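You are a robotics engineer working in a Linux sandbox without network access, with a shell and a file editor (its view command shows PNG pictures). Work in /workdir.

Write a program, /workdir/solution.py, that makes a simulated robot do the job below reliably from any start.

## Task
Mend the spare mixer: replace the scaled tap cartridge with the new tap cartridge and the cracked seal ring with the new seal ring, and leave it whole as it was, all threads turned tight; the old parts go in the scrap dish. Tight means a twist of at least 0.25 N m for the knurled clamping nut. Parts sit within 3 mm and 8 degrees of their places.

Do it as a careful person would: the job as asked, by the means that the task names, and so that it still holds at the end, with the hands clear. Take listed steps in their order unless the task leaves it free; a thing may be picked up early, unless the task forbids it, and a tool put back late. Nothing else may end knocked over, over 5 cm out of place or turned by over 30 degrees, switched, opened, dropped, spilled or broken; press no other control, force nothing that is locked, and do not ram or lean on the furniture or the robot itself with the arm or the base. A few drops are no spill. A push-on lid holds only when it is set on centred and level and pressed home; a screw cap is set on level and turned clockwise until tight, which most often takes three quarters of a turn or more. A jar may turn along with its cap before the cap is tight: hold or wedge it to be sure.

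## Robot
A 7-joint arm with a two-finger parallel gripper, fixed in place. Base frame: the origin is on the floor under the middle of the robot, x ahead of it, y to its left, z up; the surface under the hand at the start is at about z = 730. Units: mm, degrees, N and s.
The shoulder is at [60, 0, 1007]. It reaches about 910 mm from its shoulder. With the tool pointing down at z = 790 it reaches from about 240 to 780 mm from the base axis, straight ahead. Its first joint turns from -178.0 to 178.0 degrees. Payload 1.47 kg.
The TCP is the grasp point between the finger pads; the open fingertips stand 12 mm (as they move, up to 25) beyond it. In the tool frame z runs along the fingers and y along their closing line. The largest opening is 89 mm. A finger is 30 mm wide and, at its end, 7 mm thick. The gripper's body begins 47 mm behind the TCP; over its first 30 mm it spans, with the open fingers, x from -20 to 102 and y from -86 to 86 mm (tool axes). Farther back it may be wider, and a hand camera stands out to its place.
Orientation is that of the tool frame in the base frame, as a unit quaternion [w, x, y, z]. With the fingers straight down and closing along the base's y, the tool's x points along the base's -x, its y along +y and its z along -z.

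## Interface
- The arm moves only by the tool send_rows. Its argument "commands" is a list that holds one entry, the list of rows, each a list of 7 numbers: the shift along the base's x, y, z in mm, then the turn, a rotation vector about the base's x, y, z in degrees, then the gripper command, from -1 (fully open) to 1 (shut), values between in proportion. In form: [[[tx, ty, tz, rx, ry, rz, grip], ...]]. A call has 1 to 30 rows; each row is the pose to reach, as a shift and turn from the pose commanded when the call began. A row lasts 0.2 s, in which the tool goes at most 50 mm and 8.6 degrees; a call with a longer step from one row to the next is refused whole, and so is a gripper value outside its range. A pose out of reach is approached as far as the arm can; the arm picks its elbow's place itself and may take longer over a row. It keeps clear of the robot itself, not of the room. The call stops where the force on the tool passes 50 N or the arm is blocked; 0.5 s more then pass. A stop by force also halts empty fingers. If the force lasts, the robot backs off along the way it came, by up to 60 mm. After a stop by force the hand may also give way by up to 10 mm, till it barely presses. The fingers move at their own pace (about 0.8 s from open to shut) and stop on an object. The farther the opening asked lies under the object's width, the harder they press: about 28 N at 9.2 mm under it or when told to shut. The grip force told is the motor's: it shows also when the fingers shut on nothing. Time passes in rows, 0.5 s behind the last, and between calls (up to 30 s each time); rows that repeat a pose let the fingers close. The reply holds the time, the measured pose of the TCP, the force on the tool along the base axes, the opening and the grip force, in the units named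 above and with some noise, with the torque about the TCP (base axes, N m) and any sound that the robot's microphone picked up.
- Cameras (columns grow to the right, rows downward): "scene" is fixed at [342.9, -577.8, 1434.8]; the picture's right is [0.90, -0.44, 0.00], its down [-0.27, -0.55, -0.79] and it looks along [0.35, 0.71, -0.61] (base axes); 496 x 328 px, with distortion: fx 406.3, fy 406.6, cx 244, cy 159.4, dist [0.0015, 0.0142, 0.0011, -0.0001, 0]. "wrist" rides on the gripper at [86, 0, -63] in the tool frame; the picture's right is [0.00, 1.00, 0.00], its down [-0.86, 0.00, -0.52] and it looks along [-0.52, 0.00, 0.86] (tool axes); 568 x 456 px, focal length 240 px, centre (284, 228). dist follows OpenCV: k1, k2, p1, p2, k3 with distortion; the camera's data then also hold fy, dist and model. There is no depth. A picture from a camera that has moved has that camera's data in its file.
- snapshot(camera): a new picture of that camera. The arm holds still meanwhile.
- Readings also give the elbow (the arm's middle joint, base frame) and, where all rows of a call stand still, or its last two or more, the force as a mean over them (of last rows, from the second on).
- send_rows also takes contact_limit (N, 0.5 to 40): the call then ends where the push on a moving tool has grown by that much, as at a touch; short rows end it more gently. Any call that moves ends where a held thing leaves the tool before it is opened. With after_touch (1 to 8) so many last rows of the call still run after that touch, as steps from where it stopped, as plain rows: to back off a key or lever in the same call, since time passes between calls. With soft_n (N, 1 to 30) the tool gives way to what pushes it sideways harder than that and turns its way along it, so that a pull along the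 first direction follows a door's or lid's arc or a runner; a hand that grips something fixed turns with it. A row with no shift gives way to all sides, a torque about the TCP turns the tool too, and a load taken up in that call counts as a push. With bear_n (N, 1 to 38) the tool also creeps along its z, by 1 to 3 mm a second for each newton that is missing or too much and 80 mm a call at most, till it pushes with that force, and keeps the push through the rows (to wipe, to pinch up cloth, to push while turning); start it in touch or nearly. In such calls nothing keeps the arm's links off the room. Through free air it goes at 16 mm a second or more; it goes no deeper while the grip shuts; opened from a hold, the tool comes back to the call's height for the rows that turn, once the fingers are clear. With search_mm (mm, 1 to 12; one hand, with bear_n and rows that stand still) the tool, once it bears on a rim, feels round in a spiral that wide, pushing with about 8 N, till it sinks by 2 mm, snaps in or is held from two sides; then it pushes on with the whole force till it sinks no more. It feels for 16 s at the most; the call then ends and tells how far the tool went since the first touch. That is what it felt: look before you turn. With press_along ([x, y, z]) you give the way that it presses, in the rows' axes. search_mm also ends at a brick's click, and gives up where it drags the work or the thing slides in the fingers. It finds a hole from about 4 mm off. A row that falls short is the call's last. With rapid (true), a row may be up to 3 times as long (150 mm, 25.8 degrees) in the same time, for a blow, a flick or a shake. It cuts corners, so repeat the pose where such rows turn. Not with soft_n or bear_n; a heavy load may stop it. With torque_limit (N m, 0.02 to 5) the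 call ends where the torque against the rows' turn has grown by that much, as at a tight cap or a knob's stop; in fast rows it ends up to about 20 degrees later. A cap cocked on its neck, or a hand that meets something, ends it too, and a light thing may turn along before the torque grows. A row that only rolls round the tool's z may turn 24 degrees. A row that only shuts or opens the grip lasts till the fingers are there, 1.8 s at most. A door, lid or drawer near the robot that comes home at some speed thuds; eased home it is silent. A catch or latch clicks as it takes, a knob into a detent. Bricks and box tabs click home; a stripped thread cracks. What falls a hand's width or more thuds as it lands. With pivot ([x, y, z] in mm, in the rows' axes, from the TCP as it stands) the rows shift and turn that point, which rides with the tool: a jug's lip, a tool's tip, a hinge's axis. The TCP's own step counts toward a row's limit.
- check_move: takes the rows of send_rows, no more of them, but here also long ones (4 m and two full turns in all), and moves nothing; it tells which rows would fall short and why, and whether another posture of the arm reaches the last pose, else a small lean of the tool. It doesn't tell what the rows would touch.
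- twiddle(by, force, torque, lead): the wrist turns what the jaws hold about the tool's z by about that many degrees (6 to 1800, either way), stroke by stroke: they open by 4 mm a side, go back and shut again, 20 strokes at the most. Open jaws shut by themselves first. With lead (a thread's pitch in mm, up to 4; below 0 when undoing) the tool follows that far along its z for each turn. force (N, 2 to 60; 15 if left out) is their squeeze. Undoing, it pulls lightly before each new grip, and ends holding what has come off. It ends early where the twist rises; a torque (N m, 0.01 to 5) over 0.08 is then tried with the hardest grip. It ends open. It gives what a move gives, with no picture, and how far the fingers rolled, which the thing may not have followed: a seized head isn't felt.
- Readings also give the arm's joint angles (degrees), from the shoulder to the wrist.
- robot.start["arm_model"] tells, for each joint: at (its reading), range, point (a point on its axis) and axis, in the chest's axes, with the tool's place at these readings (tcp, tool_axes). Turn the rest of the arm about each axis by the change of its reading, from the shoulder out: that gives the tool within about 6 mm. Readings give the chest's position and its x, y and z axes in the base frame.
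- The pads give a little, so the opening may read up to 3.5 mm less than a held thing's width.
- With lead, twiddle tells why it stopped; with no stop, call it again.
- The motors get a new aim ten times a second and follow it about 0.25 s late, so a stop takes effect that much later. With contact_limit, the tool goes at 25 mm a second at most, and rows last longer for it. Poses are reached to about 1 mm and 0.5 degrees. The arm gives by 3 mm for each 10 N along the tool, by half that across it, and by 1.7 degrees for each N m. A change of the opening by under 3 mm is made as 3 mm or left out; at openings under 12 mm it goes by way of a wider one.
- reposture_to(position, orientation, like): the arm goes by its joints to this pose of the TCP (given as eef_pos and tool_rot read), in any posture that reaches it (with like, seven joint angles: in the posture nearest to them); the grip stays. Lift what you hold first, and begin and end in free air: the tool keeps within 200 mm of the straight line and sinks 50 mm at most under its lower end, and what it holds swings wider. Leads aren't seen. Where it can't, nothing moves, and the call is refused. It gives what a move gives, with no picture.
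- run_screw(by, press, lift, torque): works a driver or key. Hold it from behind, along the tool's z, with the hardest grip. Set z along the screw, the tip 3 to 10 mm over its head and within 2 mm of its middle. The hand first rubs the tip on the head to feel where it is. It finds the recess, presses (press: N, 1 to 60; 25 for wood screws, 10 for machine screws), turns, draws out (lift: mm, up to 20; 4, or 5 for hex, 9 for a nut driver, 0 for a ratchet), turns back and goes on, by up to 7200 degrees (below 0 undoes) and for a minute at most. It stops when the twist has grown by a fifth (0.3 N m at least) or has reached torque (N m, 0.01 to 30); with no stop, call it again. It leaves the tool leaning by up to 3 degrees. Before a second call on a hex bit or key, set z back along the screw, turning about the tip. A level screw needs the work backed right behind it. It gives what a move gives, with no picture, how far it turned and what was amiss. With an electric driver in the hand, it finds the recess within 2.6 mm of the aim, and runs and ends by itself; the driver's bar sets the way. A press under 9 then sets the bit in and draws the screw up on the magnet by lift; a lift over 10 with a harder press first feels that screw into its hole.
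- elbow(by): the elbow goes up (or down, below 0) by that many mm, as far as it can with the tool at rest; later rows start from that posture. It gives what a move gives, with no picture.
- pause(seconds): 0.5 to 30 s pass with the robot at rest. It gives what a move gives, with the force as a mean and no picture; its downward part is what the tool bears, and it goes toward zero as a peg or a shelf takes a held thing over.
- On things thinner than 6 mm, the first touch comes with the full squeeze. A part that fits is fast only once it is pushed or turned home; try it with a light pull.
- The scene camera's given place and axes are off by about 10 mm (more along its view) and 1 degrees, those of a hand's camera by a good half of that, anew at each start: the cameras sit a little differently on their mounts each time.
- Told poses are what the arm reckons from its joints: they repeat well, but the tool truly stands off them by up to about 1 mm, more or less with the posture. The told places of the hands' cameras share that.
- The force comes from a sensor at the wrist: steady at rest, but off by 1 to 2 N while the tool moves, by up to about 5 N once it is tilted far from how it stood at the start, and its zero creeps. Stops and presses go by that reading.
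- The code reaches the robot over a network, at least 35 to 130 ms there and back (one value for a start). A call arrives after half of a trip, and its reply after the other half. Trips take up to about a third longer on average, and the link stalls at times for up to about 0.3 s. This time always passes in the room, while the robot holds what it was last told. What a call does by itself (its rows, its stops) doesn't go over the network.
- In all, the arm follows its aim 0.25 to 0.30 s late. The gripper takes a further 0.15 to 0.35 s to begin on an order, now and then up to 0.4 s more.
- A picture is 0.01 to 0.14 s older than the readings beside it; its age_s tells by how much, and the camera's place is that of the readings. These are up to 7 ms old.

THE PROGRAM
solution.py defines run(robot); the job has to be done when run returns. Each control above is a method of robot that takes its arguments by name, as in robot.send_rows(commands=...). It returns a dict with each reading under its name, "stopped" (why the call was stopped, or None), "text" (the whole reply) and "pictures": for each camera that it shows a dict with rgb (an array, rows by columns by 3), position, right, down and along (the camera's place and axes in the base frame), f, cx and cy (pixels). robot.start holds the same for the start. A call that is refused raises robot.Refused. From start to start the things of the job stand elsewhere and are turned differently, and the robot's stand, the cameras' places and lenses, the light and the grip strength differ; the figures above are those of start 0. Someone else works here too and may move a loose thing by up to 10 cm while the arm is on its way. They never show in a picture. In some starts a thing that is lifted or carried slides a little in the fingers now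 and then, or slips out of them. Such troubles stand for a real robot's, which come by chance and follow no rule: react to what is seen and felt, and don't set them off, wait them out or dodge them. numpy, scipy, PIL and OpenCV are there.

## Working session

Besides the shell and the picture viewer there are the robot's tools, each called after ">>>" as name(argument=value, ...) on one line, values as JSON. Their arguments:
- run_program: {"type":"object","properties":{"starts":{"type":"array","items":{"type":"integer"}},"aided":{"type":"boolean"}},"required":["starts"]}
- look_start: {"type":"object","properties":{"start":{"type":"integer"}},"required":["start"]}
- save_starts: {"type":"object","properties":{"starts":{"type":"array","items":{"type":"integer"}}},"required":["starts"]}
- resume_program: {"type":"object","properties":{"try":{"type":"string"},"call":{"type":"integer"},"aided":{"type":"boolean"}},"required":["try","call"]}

Start 0 reads:
time_s: 0.0
eef_pos: [445.3, -138.3, 1169.2]
tool_rot: [-0.001, -0.001, 1.0, 0.0]
contact_force: [0.0, 0.0, 0.0]
wrist_torque: [0.0, 0.0, 0.0]
width: 88.8
gripper_force: 0.0
joint angles: [-52.2, -11.6, 27.5, 94.2, 5.3, 96.2, 155.3]
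elbow: [71.2, 24.8, 1303.0]
chest position: [0.0, -0.0, 1006.9]
chest axes: [[1.0, 0.0004, 0.0], [-0.0004, 1.0, 0.0], [0.0, 0.0, 1.0]]
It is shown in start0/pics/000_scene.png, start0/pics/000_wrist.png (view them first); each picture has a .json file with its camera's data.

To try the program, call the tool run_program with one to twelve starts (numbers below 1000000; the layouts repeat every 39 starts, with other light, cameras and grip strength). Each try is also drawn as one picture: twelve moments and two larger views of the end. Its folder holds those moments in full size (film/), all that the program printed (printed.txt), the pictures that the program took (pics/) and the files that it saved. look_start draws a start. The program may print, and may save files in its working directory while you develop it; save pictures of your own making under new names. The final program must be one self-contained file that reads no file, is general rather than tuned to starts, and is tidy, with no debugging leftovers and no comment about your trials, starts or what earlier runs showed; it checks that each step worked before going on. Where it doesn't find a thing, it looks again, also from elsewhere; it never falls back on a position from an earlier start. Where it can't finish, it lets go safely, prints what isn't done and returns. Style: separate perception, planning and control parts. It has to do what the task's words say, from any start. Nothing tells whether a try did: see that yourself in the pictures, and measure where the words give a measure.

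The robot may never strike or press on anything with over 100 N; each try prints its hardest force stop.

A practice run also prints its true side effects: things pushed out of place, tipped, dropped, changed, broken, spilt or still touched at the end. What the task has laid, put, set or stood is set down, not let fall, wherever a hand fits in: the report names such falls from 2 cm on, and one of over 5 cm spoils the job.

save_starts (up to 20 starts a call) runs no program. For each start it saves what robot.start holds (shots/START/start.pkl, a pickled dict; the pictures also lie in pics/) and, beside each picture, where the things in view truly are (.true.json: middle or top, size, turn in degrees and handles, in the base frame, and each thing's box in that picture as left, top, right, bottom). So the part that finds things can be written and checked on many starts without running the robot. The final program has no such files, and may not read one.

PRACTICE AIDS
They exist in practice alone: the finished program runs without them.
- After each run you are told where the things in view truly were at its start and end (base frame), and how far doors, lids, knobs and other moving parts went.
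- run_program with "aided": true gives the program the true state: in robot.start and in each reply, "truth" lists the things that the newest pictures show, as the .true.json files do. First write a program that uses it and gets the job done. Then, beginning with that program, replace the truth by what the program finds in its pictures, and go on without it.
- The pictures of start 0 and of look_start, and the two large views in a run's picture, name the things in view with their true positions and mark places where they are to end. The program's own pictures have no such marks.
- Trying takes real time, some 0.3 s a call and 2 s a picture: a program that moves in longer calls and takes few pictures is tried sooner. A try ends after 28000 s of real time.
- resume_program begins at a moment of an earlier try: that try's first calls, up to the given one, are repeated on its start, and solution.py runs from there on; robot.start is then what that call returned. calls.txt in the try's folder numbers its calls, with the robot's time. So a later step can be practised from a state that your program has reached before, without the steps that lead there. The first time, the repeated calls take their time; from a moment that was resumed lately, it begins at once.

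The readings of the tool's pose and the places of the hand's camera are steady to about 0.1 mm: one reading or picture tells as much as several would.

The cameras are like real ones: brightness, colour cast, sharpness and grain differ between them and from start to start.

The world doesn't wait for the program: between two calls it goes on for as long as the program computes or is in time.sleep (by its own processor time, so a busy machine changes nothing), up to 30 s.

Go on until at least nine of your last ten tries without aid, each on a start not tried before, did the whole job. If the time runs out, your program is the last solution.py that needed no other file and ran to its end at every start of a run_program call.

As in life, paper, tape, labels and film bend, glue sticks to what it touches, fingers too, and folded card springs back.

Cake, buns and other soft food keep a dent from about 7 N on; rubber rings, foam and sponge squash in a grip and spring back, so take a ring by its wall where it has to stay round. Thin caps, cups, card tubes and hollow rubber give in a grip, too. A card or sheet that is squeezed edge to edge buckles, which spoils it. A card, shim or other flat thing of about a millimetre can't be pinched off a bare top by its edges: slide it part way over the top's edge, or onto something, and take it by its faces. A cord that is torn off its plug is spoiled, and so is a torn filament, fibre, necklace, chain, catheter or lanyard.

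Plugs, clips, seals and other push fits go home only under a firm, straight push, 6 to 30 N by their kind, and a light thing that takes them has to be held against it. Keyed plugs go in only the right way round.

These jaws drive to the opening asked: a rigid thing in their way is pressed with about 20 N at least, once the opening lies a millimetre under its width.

```bash
cd /workdir; ls -laR . | head -50; cat start0/pics/*.json; nproc; free -g; python3 -V; pip list 2>/dev/null
```

```text
.:
total 16
drwxr-xr-x  4 agent agent 4096 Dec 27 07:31 .
drwxr-xr-x 22 root  root  4096 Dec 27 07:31 ..
drwxr-xr-x  2 agent agent 4096 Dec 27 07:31 pics
drwxr-xr-x  3 agent agent 4096 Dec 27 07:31 start0

./pics:
total 8
drwxr-xr-x 2 agent agent 4096 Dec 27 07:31 .
drwxr-xr-x 4 agent agent 4096 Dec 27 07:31 ..

./start0:
total 12
drwxr-xr-x 3 agent agent 4096 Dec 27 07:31 .
drwxr-xr-x 4 agent agent 4096 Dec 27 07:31 ..
drwxr-xr-x 2 agent agent 4096 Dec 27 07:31 pics

./start0/pics:
total 536
drwxr-xr-x 2 agent agent   4096 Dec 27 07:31 .
drwxr-xr-x 3 agent agent   4096 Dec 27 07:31 ..
-rw-r--r-- 1 agent agent    272 Jan  1  1970 000_scene.json
-rw-r--r-- 1 agent agent 240238 Jan  1  1970 000_scene.png
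-rw-r--r-- 1 agent agent    193 Jan  1  1970 000_wrist.json
-rw-r--r-- 1 agent agent 289324 Jan  1  1970 000_wrist.png
{"position": [342.9, -577.8, 1434.8], "right": [0.8989, -0.4381, 0.0], "down": [-0.2661, -0.5461, -0.7943], "along": [0.348, 0.714, -0.6075], "f": 406.3, "cx": 244.0, "cy": 159.4, "fy": 406.6, "dist": [0.0015, 0.0142, 0.0011, -0.0001, 0], "model": "radial", "age_s": 0.06}{"position": [358.5, -138.4, 1232.7], "right": [-0.002, 1.0, -0.0007], "down": [0.8557, 0.002, 0.5176], "along": [0.5176, 0.0005, -0.8557], "f": 240.0, "cx": 284.0, "cy": 228.0, "age_s": 0.031}2
               total        used        free      shared  buff/cache   available
Mem:               3           0           3           0           0           3
Swap:              0           0           0
Python 3.13.15
```

View /workdir/start0/pics/000_scene.png

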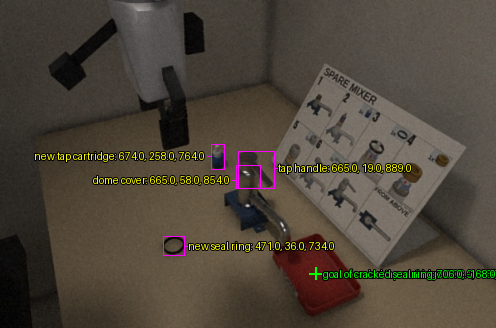

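View /workdir/start0/pics/000_wrist.png

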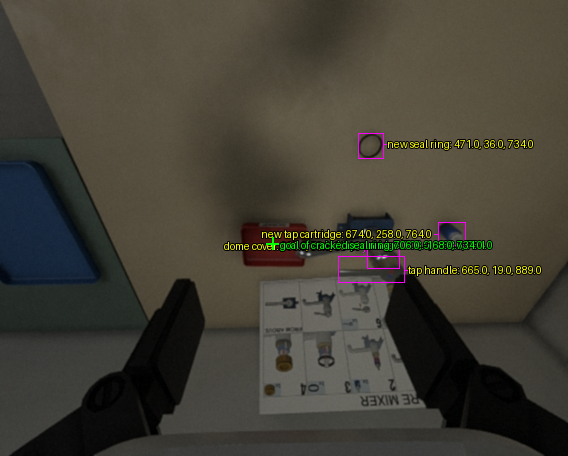

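>>> save_starts(starts=[0,1,2,3,4,5,6,7,8,9,10,11,12,13,14,15,16,17,18,19])

```text
shots/0: start.pkl, pics/000_scene.true.json, pics/000_wrist.true.json
shots/1: start.pkl, pics/000_scene.true.json, pics/000_wrist.true.json
shots/2: start.pkl, pics/000_scene.true.json, pics/000_wrist.true.json
shots/3: start.pkl, pics/000_scene.true.json, pics/000_wrist.true.json
shots/4: start.pkl, pics/000_scene.true.json, pics/000_wrist.true.json
shots/5: start.pkl, pics/000_scene.true.json, pics/000_wrist.true.json
shots/6: start.pkl, pics/000_scene.true.json, pics/000_wrist.true.json
shots/7: start.pkl, pics/000_scene.true.json, pics/000_wrist.true.json
shots/8: start.pkl, pics/000_scene.true.json, pics/000_wrist.true.json
shots/9: start.pkl, pics/000_scene.true.json, pics/000_wrist.true.json
shots/10: start.pkl, pics/000_scene.true.json, pics/000_wrist.true.json
shots/11: start.pkl, pics/000_scene.true.json, pics/000_wrist.true.json
shots/12: start.pkl, pics/000_scene.true.json, pics/000_wrist.true.json
shots/13: start.pkl, pics/000_scene.true.json, pics/000_wrist.true.json
shots/14: start.pkl, pics/000_scene.true.json, pics/000_wrist.true.json
shots/15: start.pkl, pics/000_scene.true.json, pics/000_wrist.true.json
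shots/16: start.pkl, pics/000_scene.true.json, pics/000_wrist.true.json
shots/17: start.pkl, pics/000_scene.true.json, pics/000_wrist.true.json
shots/18: start.pkl, pics/000_scene.true.json, pics/000_wrist.true.json
shots/19: start.pkl, pics/000_scene.true.json, pics/000_wrist.true.json
```

>>> look_start(start=1)

```text
time_s: 0.0
eef_pos: [334.0, -228.7, 1174.0]
tool_rot: [0.0, 0.0, 1.0, 0.001]
contact_force: [0.0, 0.0, 0.0]
wrist_torque: [0.0, 0.0, 0.0]
width: 88.9
gripper_force: 0.0
joint angles: [-35.8, -19.6, -3.0, 102.3, -1.0, 97.4, 141.2]
elbow: [19.1, 26.0, 1301.0]
chest position: [-0.0, -0.0, 1007.1]
chest axes: [[1.0, 0.0004, 0.0], [-0.0004, 1.0, 0.0], [0.0, 0.0, 1.0]]
pictures: runs/002_start1/pics/000_scene.png, runs/002_start1/pics/000_wrist.png
```

```bash
cd /workdir; ls -R shots/0 runs; cat shots/0/pics/*.true.json; python3 -c "
import pickle
s=pickle.load(open('shots/0/start.pkl','rb'))
for k,v in s.items():
    if k=='pictures':
        for c,p in v.items(): print(c,{a:(b if a!='rgb' else b.shape) for a,b in p.items()})
    else: print(k,v)
"; python3 -c "
import numpy, scipy, cv2, PIL; print(numpy.__version__, scipy.__version__, cv2.__version__, PIL.__version__)"; python3 -c "import matplotlib" ; python3 -c "import torch"; which gcc g++ cc
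```

```text
runs:
002_start1

runs/002_start1:
pics

runs/002_start1/pics:
000_scene.json
000_scene.png
000_wrist.json
000_wrist.png

shots/0:
pics
start.pkl

shots/0/pics:
000_scene.json
000_scene.png
000_scene.true.json
000_wrist.json
000_wrist.png
000_wrist.true.json
{"time_s": 0.0, "things": [{"name": "new tap cartridge", "centre": [674.0, 258.0, 764.0], "size": [35.0, 37.0, 68.0], "yaw": 98.0, "tilt": 0, "foot_top_z": [730.0, 798.0], "box": [211, 144, 224, 169]}, {"name": "new seal ring", "centre": [471.0, 36.0, 734.0], "size": [47.0, 47.0, 8.0], "yaw": 53.0, "tilt": 0, "foot_top_z": [730.0, 738.0], "box": [163, 236, 184, 255]}, {"name": "dome cover", "centre": [665.0, 58.0, 854.0], "size": [53.0, 53.0, 41.0], "yaw": -90.0, "tilt": 0, "foot_top_z": [834.0, 875.0], "box": [236, 165, 260, 188]}, {"name": "tap handle", "centre": [665.0, 19.0, 889.0], "size": [122.0, 44.0, 26.0], "yaw": -90.0, "tilt": 0, "foot_top_z": [876.0, 902.0], "box": [238, 151, 274, 188]}, {"name": "scrap dish", "top": [706.0, -168.0, 734.0], "size": [154.0, 114.0], "yaw": -92.0}]}{"time_s": 0.0, "things": [{"name": "new tap cartridge", "centre": [674.0, 258.0, 764.0], "size": [35.0, 37.0, 68.0], "yaw": 98.0, "tilt": 0, "foot_top_z": [730.0, 798.0], "box": [438, 222, 465, 245]}, {"name": "new seal ring", "centre": [471.0, 36.0, 734.0], "size": [47.0, 47.0, 8.0], "yaw": 53.0, "tilt": 0, "foot_top_z": [730.0, 738.0], "box": [358, 133, 383, 158]}, {"name": "dome cover", "centre": [665.0, 58.0, 854.0], "size": [53.0, 53.0, 41.0], "yaw": -90.0, "tilt": 0, "foot_top_z": [834.0, 875.0], "box": [367, 242, 399, 268]}, {"name": "tap handle", "centre": [665.0, 19.0, 889.0], "size": [122.0, 44.0, 26.0], "yaw": -90.0, "tilt": 0, "foot_top_z": [876.0, 902.0], "box": [338, 256, 404, 282]}, {"name": "scrap dish",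 "top": [706.0, -168.0, 734.0], "size": [154.0, 114.0], "yaw": -92.0}]}stopped None
text time_s: 0.0
eef_pos: [445.3, -138.3, 1169.2]
tool_rot: [-0.001, -0.001, 1.0, 0.0]
contact_force: [0.0, 0.0, 0.0]
wrist_torque: [0.0, 0.0, 0.0]
width: 88.8
gripper_force: 0.0
joint angles: [-52.2, -11.6, 27.5, 94.2, 5.3, 96.2, 155.3]
elbow: [71.2, 24.8, 1303.0]
chest position: [0.0, -0.0, 1006.9]
chest axes: [[1.0, 0.0004, 0.0], [-0.0004, 1.0, 0.0], [0.0, 0.0, 1.0]]
time_s 0.0
eef_pos [445.3, -138.3, 1169.2]
tool_rot [-0.001, -0.001, 1.0, 0.0]
contact_force [0.0, 0.0, 0.0]
wrist_torque [0.0, 0.0, 0.0]
width 88.8
gripper_force 0.0
joint angles [-52.2, -11.6, 27.5, 94.2, 5.3, 96.2, 155.3]
elbow [71.2, 24.8, 1303.0]
chest position [0.0, -0.0, 1006.9]
chest axes [[1.0, 0.0004, 0.0], [-0.0004, 1.0, 0.0], [0.0, 0.0, 1.0]]
scene {'position': array([ 342.9, -577.8, 1434.8]), 'right': array([ 0.8989, -0.4381,  0.    ]), 'down': array([-0.2661, -0.5461, -0.7943]), 'along': array([ 0.348 ,  0.714 , -0.6075]), 'f': 406.3, 'cx': 244.0, 'cy': 159.4, 'fy': 406.6, 'dist': array([ 0.0015,  0.0142,  0.0011, -0.0001,  0.    ]), 'model': 'radial', 'age_s': 0.06, 'rgb': (328, 496, 3)}
wrist {'position': array([ 358.5, -138.4, 1232.7]), 'right': array([-2.e-03,  1.e+00, -7.e-04]), 'down': array([0.8557, 0.002 , 0.5176]), 'along': array([ 5.176e-01,  5.000e-04, -8.557e-01]), 'f': 240.0, 'cx': 284.0, 'cy': 228.0, 'age_s': 0.031, 'rgb': (456, 568, 3)}
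arm_model {'at': [-52.19, -11.57, 27.46, 94.2, 5.33, 96.15, 155.29], 'range': [[-175.0, 175.0], [-116.0, 118.0], [-175.0, 175.0], [-3.0, 181.0], [-175.0, 175.0], [-95.0, 178.0], [-175.0, 175.0]], 'point': [[60.0, 0.0, 0.0], [60.0, 0.0, 0.0], [24.0, 46.4, 287.0], [71.1, 25.2, 296.4], [376.2, -106.9, 409.3], [376.2, -106.9, 409.3], [445.2, -138.5, 312.2]], 'axis': [[0.0, 0.0, 1.0], [0.7901, 0.613, 0.0], [-0.1229, 0.1585, 0.9797], [0.4242, 0.9009, -0.0925], [0.9038, -0.4147, 0.1057], [0.417, 0.9089, -0.0001], [-0.0014, 0.0005, -1.0]], 'slides': [False, False, False, False, False, False, False], 'tcp': [444.9, -138.4, 162.4], 'tool_axes': [[-1.0, -0.0011, 0.0014], [-0.0011, 1.0, 0.0005], [-0.0014, 0.0005, -1.0]]}
2.3.5 1.16.1 4.12.0 12.3.0Traceback (most recent call last):
  File "<string>", line 1, in <module>
    import matplotlib
ModuleNotFoundError: No module named 'matplotlib'
Traceback (most recent call last):
  File "<string>", line 1, in <module>
    import torch
ModuleNotFoundError: No module named 'torch'
which: no gcc in (/usr/local/sbin:/usr/local/bin:/usr/sbin:/usr/bin:/sbin:/bin)
which: no g++ in (/usr/local/sbin:/usr/local/bin:/usr/sbin:/usr/bin:/sbin:/bin)
which: no cc in (/usr/local/sbin:/usr/local/bin:/usr/sbin:/usr/bin:/sbin:/bin)
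```

View /workdir/runs/002_start1/pics/000_scene.png

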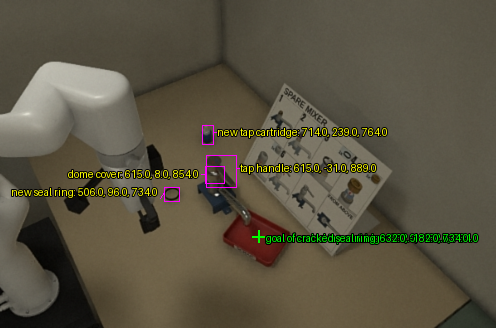

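View /workdir/runs/002_start1/pics/000_wrist.png

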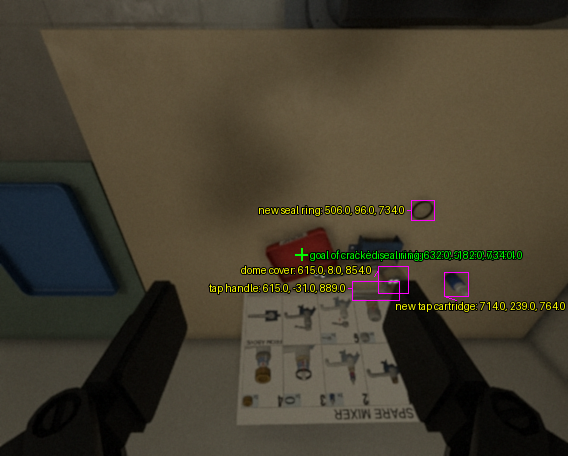

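>>> save_starts(starts=[20,21,22,23,24,25,26,27,28,29,30,31,32,33,34,35,36,37,38])

```text
shots/20: start.pkl, pics/000_scene.true.json, pics/000_wrist.true.json
shots/21: start.pkl, pics/000_scene.true.json, pics/000_wrist.true.json
shots/22: start.pkl, pics/000_scene.true.json, pics/000_wrist.true.json
shots/23: start.pkl, pics/000_scene.true.json, pics/000_wrist.true.json
shots/24: start.pkl, pics/000_scene.true.json, pics/000_wrist.true.json
shots/25: start.pkl, pics/000_scene.true.json, pics/000_wrist.true.json
shots/26: start.pkl, pics/000_scene.true.json, pics/000_wrist.true.json
shots/27: start.pkl, pics/000_scene.true.json, pics/000_wrist.true.json
shots/28: start.pkl, pics/000_scene.true.json, pics/000_wrist.true.json
shots/29: start.pkl, pics/000_scene.true.json, pics/000_wrist.true.json
shots/30: start.pkl, pics/000_scene.true.json, pics/000_wrist.true.json
shots/31: start.pkl, pics/000_scene.true.json, pics/000_wrist.true.json
shots/32: start.pkl, pics/000_scene.true.json, pics/000_wrist.true.json
shots/33: start.pkl, pics/000_scene.true.json, pics/000_wrist.true.json
shots/34: start.pkl, pics/000_scene.true.json, pics/000_wrist.true.json
shots/35: start.pkl, pics/000_scene.true.json, pics/000_wrist.true.json
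shots/36: start.pkl, pics/000_scene.true.json, pics/000_wrist.true.json
shots/37: start.pkl, pics/000_scene.true.json, pics/000_wrist.true.json
shots/38: start.pkl, pics/000_scene.true.json, pics/000_wrist.true.json
```

```bash
cd /workdir; mkdir -p tmp; cat > tmp/mont.py <<'E'
import pickle, numpy as np, cv2, json
for cam in ['scene','wrist']:
  for k in range(0,39,12):
    ims=[]
    for i in range(k,min(k+12,39)):
        s=pickle.load(open(f'shots/{i}/start.pkl','rb'))
        im=s['pictures'][cam]['rgb'][:,:,::-1].copy()
        im=np.clip((im/255.)**0.7*255*1.1,0,255).astype(np.uint8)
        cv2.putText(im,str(i),(5,20),0,0.7,(0,255,255),2)
        ims.append(im)
    while len(ims)<12: ims.append(ims[0]*0)
    cv2.imwrite(f'tmp/m_{cam}_{k}.png',np.vstack([np.hstack(ims[r*4:r*4+4]) for r in range(3)]))
for i in range(39):
    t={}
    for cam in ['scene','wrist']:
        for th in json.load(open(f'shots/{i}/pics/000_{cam}.true.json'))['things']: t[th['name']]=th
    s=pickle.load(open(f'shots/{i}/start.pkl','rb'))
    print(i,s['eef_pos'],' | '.join(f"{n[:9]} {[int(x) for x in v.get('centre',v.get('top'))]} {v['yaw']:.0f}" for n,v in t.items()))
E
python3 tmp/mont.py
```

```text
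0 [445.3, -138.3, 1169.2] new tap c [674, 258, 764] 98 | new seal  [471, 36, 734] 53 | dome cove [665, 58, 854] -90 | tap handl [665, 19, 889] -90 | scrap dis [706, -168, 734] -92
1 [334.0, -228.7, 1174.0] new tap c [714, 239, 764] -175 | new seal  [506, 96, 734] 70 | dome cove [615, 8, 854] -90 | tap handl [615, -31, 889] -90 | scrap dis [632, -182, 734] -67
2 [382.1, 87.0, 1079.8] new tap c [726, 219, 764] -176 | new seal  [470, 222, 734] -30 | dome cove [615, 58, 854] -90 | tap handl [615, 19, 889] -90 | scrap dis [630, -181, 734] -123
3 [362.8, 147.4, 1129.2] new tap c [673, -97, 764] 35 | new seal  [739, 206, 734] 57 | dome cove [615, 8, 854] -90 | tap handl [615, -31, 889] -90 | scrap dis [521, -218, 734] -65
4 [418.1, -128.7, 1072.7] new tap c [520, 18, 764] 2 | new seal  [674, 190, 734] 96 | dome cove [715, 58, 854] -90 | tap handl [715, 19, 889] -90 | scrap dis [673, -128, 744] -66
5 [392.5, -252.1, 1067.4] new tap c [742, 158, 764] -40 | new seal  [479, 154, 734] -160 | dome cove [715, 58, 854] -90 | tap handl [715, 19, 889] -90 | scrap dis [702, -299, 734] -83
6 [410.9, -140.7, 1114.3] new tap c [357, -355, 764] 110 | new seal  [433, -589, 734] 129 | dome cove [440, -500, 854] -135 | tap handl [413, -528, 889] -135 | scrap dis [251, -622, 734] -107
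7 [391.1, 17.8, 1153.7] new tap c [516, 390, 764] -7 | new seal  [539, 132, 734] 90 | dome cove [665, 107, 854] -90 | tap handl [665, 68, 889] -90 | scrap dis [660, -136, 734] -62
8 [352.8, -254.1, 1151.9] new tap c [746, 312, 764] -19 | new seal  [412, 171, 734] 35 | dome cove [615, 108, 854] -90 | tap handl [615, 69, 889] -90 | scrap dis [549, -189, 734] -65
9 [311.5, -75.4, 1163.3] new tap c [772, 412, 764] -4 | new seal  [647, 351, 734] 38 | dome cove [665, 158, 854] -90 | tap handl [665, 119, 889] -90 | scrap dis [642, -55, 734] -109
10 [390.6, -26.8, 1132.6] new tap c [807, 90, 764] -32 | new seal  [754, 205, 734] 171 | dome cove [715, 108, 854] -90 | tap handl [715, 69, 889] -90 | scrap dis [679, -132, 734] -88
11 [389.4, -256.9, 1149.3] new tap c [647, 206, 764] 153 | new seal  [559, 196, 734] -133 | dome cove [615, 58, 854] -90 | tap handl [615, 19, 889] -90 | scrap dis [500, -234, 744] -122
12 [391.4, 7.6, 1155.2] new tap c [503, 97, 764] -45 | new seal  [605, 166, 734] -57 | dome cove [615, 57, 854] -90 | tap handl [615, 18, 889] -90 | scrap dis [633, -156, 734] -68
13 [371.2, 55.7, 1079.2] new tap c [523, 268, 764] 6 | new seal  [521, 97, 734] 177 | dome cove [615, 58, 854] -90 | tap handl [615, 19, 889] -90 | scrap dis [609, -200, 734] -122
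14 [381.6, 88.1, 1106.8] new tap c [579, 96, 764] -59 | new seal  [741, 40, 734] -86 | dome cove [665, 58, 854] -90 | tap handl [665, 19, 889] -90 | scrap dis [673, -163, 734] -111
15 [405.7, -48.7, 1130.8] new tap c [615, 132, 764] -10 | new seal  [788, 157, 734] -140 | dome cove [715, 58, 854] -90 | tap handl [715, 19, 889] -90 | scrap dis [616, -185, 734] -52
16 [399.8, 232.7, 1167.1] new tap c [710, 22, 764] 47 | new seal  [499, 294, 734] 169 | dome cove [665, 158, 854] -90 | tap handl [665, 119, 889] -90 | scrap dis [550, -128, 734] -54
17 [367.2, 282.6, 1134.0] new tap c [602, 104, 764] 37 | new seal  [413, -3, 734] 76 | dome cove [615, -42, 854] -90 | tap handl [615, -81, 889] -90 | scrap dis [481, -257, 734] -110
18 [355.0, -73.3, 1167.8] new tap c [606, 197, 764] 48 | new seal  [543, -41, 734] 9 | dome cove [615, 8, 854] -90 | tap handl [615, -31, 889] -90 | scrap dis [532, -202, 734] -63
19 [388.5, 53.3, 1169.4] new tap c [673, 102, 764] 74 | new seal  [552, 19, 734] 45 | dome cove [715, 8, 854] -90 | tap handl [715, -31, 889] -90 | scrap dis [733, -305, 734] -108
20 [369.3, 128.6, 1106.6] new tap c [586, -10, 764] 7 | new seal  [679, 194, 734] -10 | dome cove [615, 108, 854] -90 | tap handl [615, 69, 889] -90 | scrap dis [513, -185, 734] -65
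21 [302.5, 104.4, 1171.7] new tap c [678, 256, 764] -91 | new seal  [588, 128, 734] -146 | dome cove [665, 108, 854] -90 | tap handl [665, 69, 889] -90 | scrap dis [566, -169, 734] -119
22 [385.2, -71.4, 1113.6] new tap c [565, -42, 764] 8 | new seal  [684, -108, 734] 150 | dome cove [715, 58, 854] -90 | tap handl [715, 19, 889] -90 | scrap dis [696, -257, 734] -91
23 [372.3, 121.4, 1114.6] new tap c [616, 309, 764] 61 | new seal  [469, 280, 734] -79 | dome cove [615, 158, 854] -90 | tap handl [615, 119, 889] -90 | scrap dis [552, -47, 734] -73
24 [378.0, 102.8, 1156.5] new tap c [459, 102, 764] 127 | new seal  [555, 231, 734] 136 | dome cove [615, 8, 854] -90 | tap handl [615, -31, 889] -90 | scrap dis [616, -257, 734] -78
25 [370.9, -159.8, 1080.9] new tap c [716, 85, 764] -133 | new seal  [608, 111, 734] -93 | dome cove [615, -43, 854] -90 | tap handl [615, -82, 889] -90 | scrap dis [489, -302, 744] -100
26 [429.2, -248.7, 1159.5] new tap c [607, 269, 764] 46 | new seal  [752, 167, 734] 146 | dome cove [615, 7, 854] -90 | tap handl [615, -32, 889] -90 | scrap dis [617, -253, 734] -130
27 [358.9, 292.5, 1095.4] new tap c [686, -3, 764] -124 | new seal  [481, 152, 734] -21 | dome cove [615, 57, 854] -90 | tap handl [615, 18, 889] -90 | scrap dis [503, -219, 734] -94
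28 [378.4, -71.4, 1157.2] new tap c [694, 270, 764] 38 | new seal  [636, 6, 734] 111 | dome cove [715, 58, 854] -90 | tap handl [715, 19, 889] -90 | scrap dis [700, -193, 734] -127
29 [387.5, 123.7, 1122.8] new tap c [586, -108, 764] -120 | new seal  [465, 53, 734] 176 | dome cove [665, 8, 854] -90 | tap handl [665, -31, 889] -90 | scrap dis [655, -251, 734] -126
30 [449.7, 247.9, 1116.4] new tap c [427, 128, 764] 115 | new seal  [706, -88, 734] -137 | dome cove [615, -92, 854] -90 | tap handl [615, -131, 889] -90 | scrap dis [618, -270, 734] -113
31 [367.2, -119.7, 1161.6] new tap c [596, 93, 764] 15 | new seal  [652, 314, 734] -121 | dome cove [665, 108, 854] -90 | tap handl [665, 69, 889] -90 | scrap dis [630, -161, 734] -86
32 [361.7, 392.7, 1105.8] new tap c [721, 53, 764] -54 | new seal  [756, 127, 734] -33 | dome cove [665, 108, 854] -90 | tap handl [665, 69, 889] -90 | scrap dis [634, -247, 734] -119
33 [391.3, -16.5, 1104.2] new tap c [720, 298, 764] 69 | new seal  [676, 203, 734] -155 | dome cove [665, 57, 854] -90 | tap handl [665, 18, 889] -90 | scrap dis [595, -178, 744] -98
34 [306.9, 222.7, 1152.4] new tap c [743, 68, 764] 166 | new seal  [628, 282, 734] 148 | dome cove [665, 108, 854] -90 | tap handl [665, 69, 889] -90 | scrap dis [627, -106, 734] -114
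35 [355.8, 295.9, 1110.2] new tap c [613, 142, 764] -52 | new seal  [724, 33, 734] -30 | dome cove [665, -43, 854] -90 | tap handl [665, -82, 889] -90 | scrap dis [551, -245, 734] -85
36 [371.4, 275.9, 1101.9] new tap c [442, 132, 764] 80 | new seal  [463, -17, 734] -46 | dome cove [615, 7, 854] -90 | tap handl [615, -32, 889] -90 | scrap dis [705, -292, 734] -93
37 [358.4, -74.4, 1092.1] new tap c [426, 39, 764] 84 | new seal  [755, 250, 734] 49 | dome cove [665, 58, 854] -90 | tap handl [665, 19, 889] -90 | scrap dis [547, -201, 744] -129
38 [398.9, 207.6, 1065.6] new tap c [619, 362, 764] 44 | new seal  [779, 199, 734] 107 | dome cove [665, 108, 854] -90 | tap handl [665, 69, 889] -90 | scrap dis [561, -76, 734] -96
```

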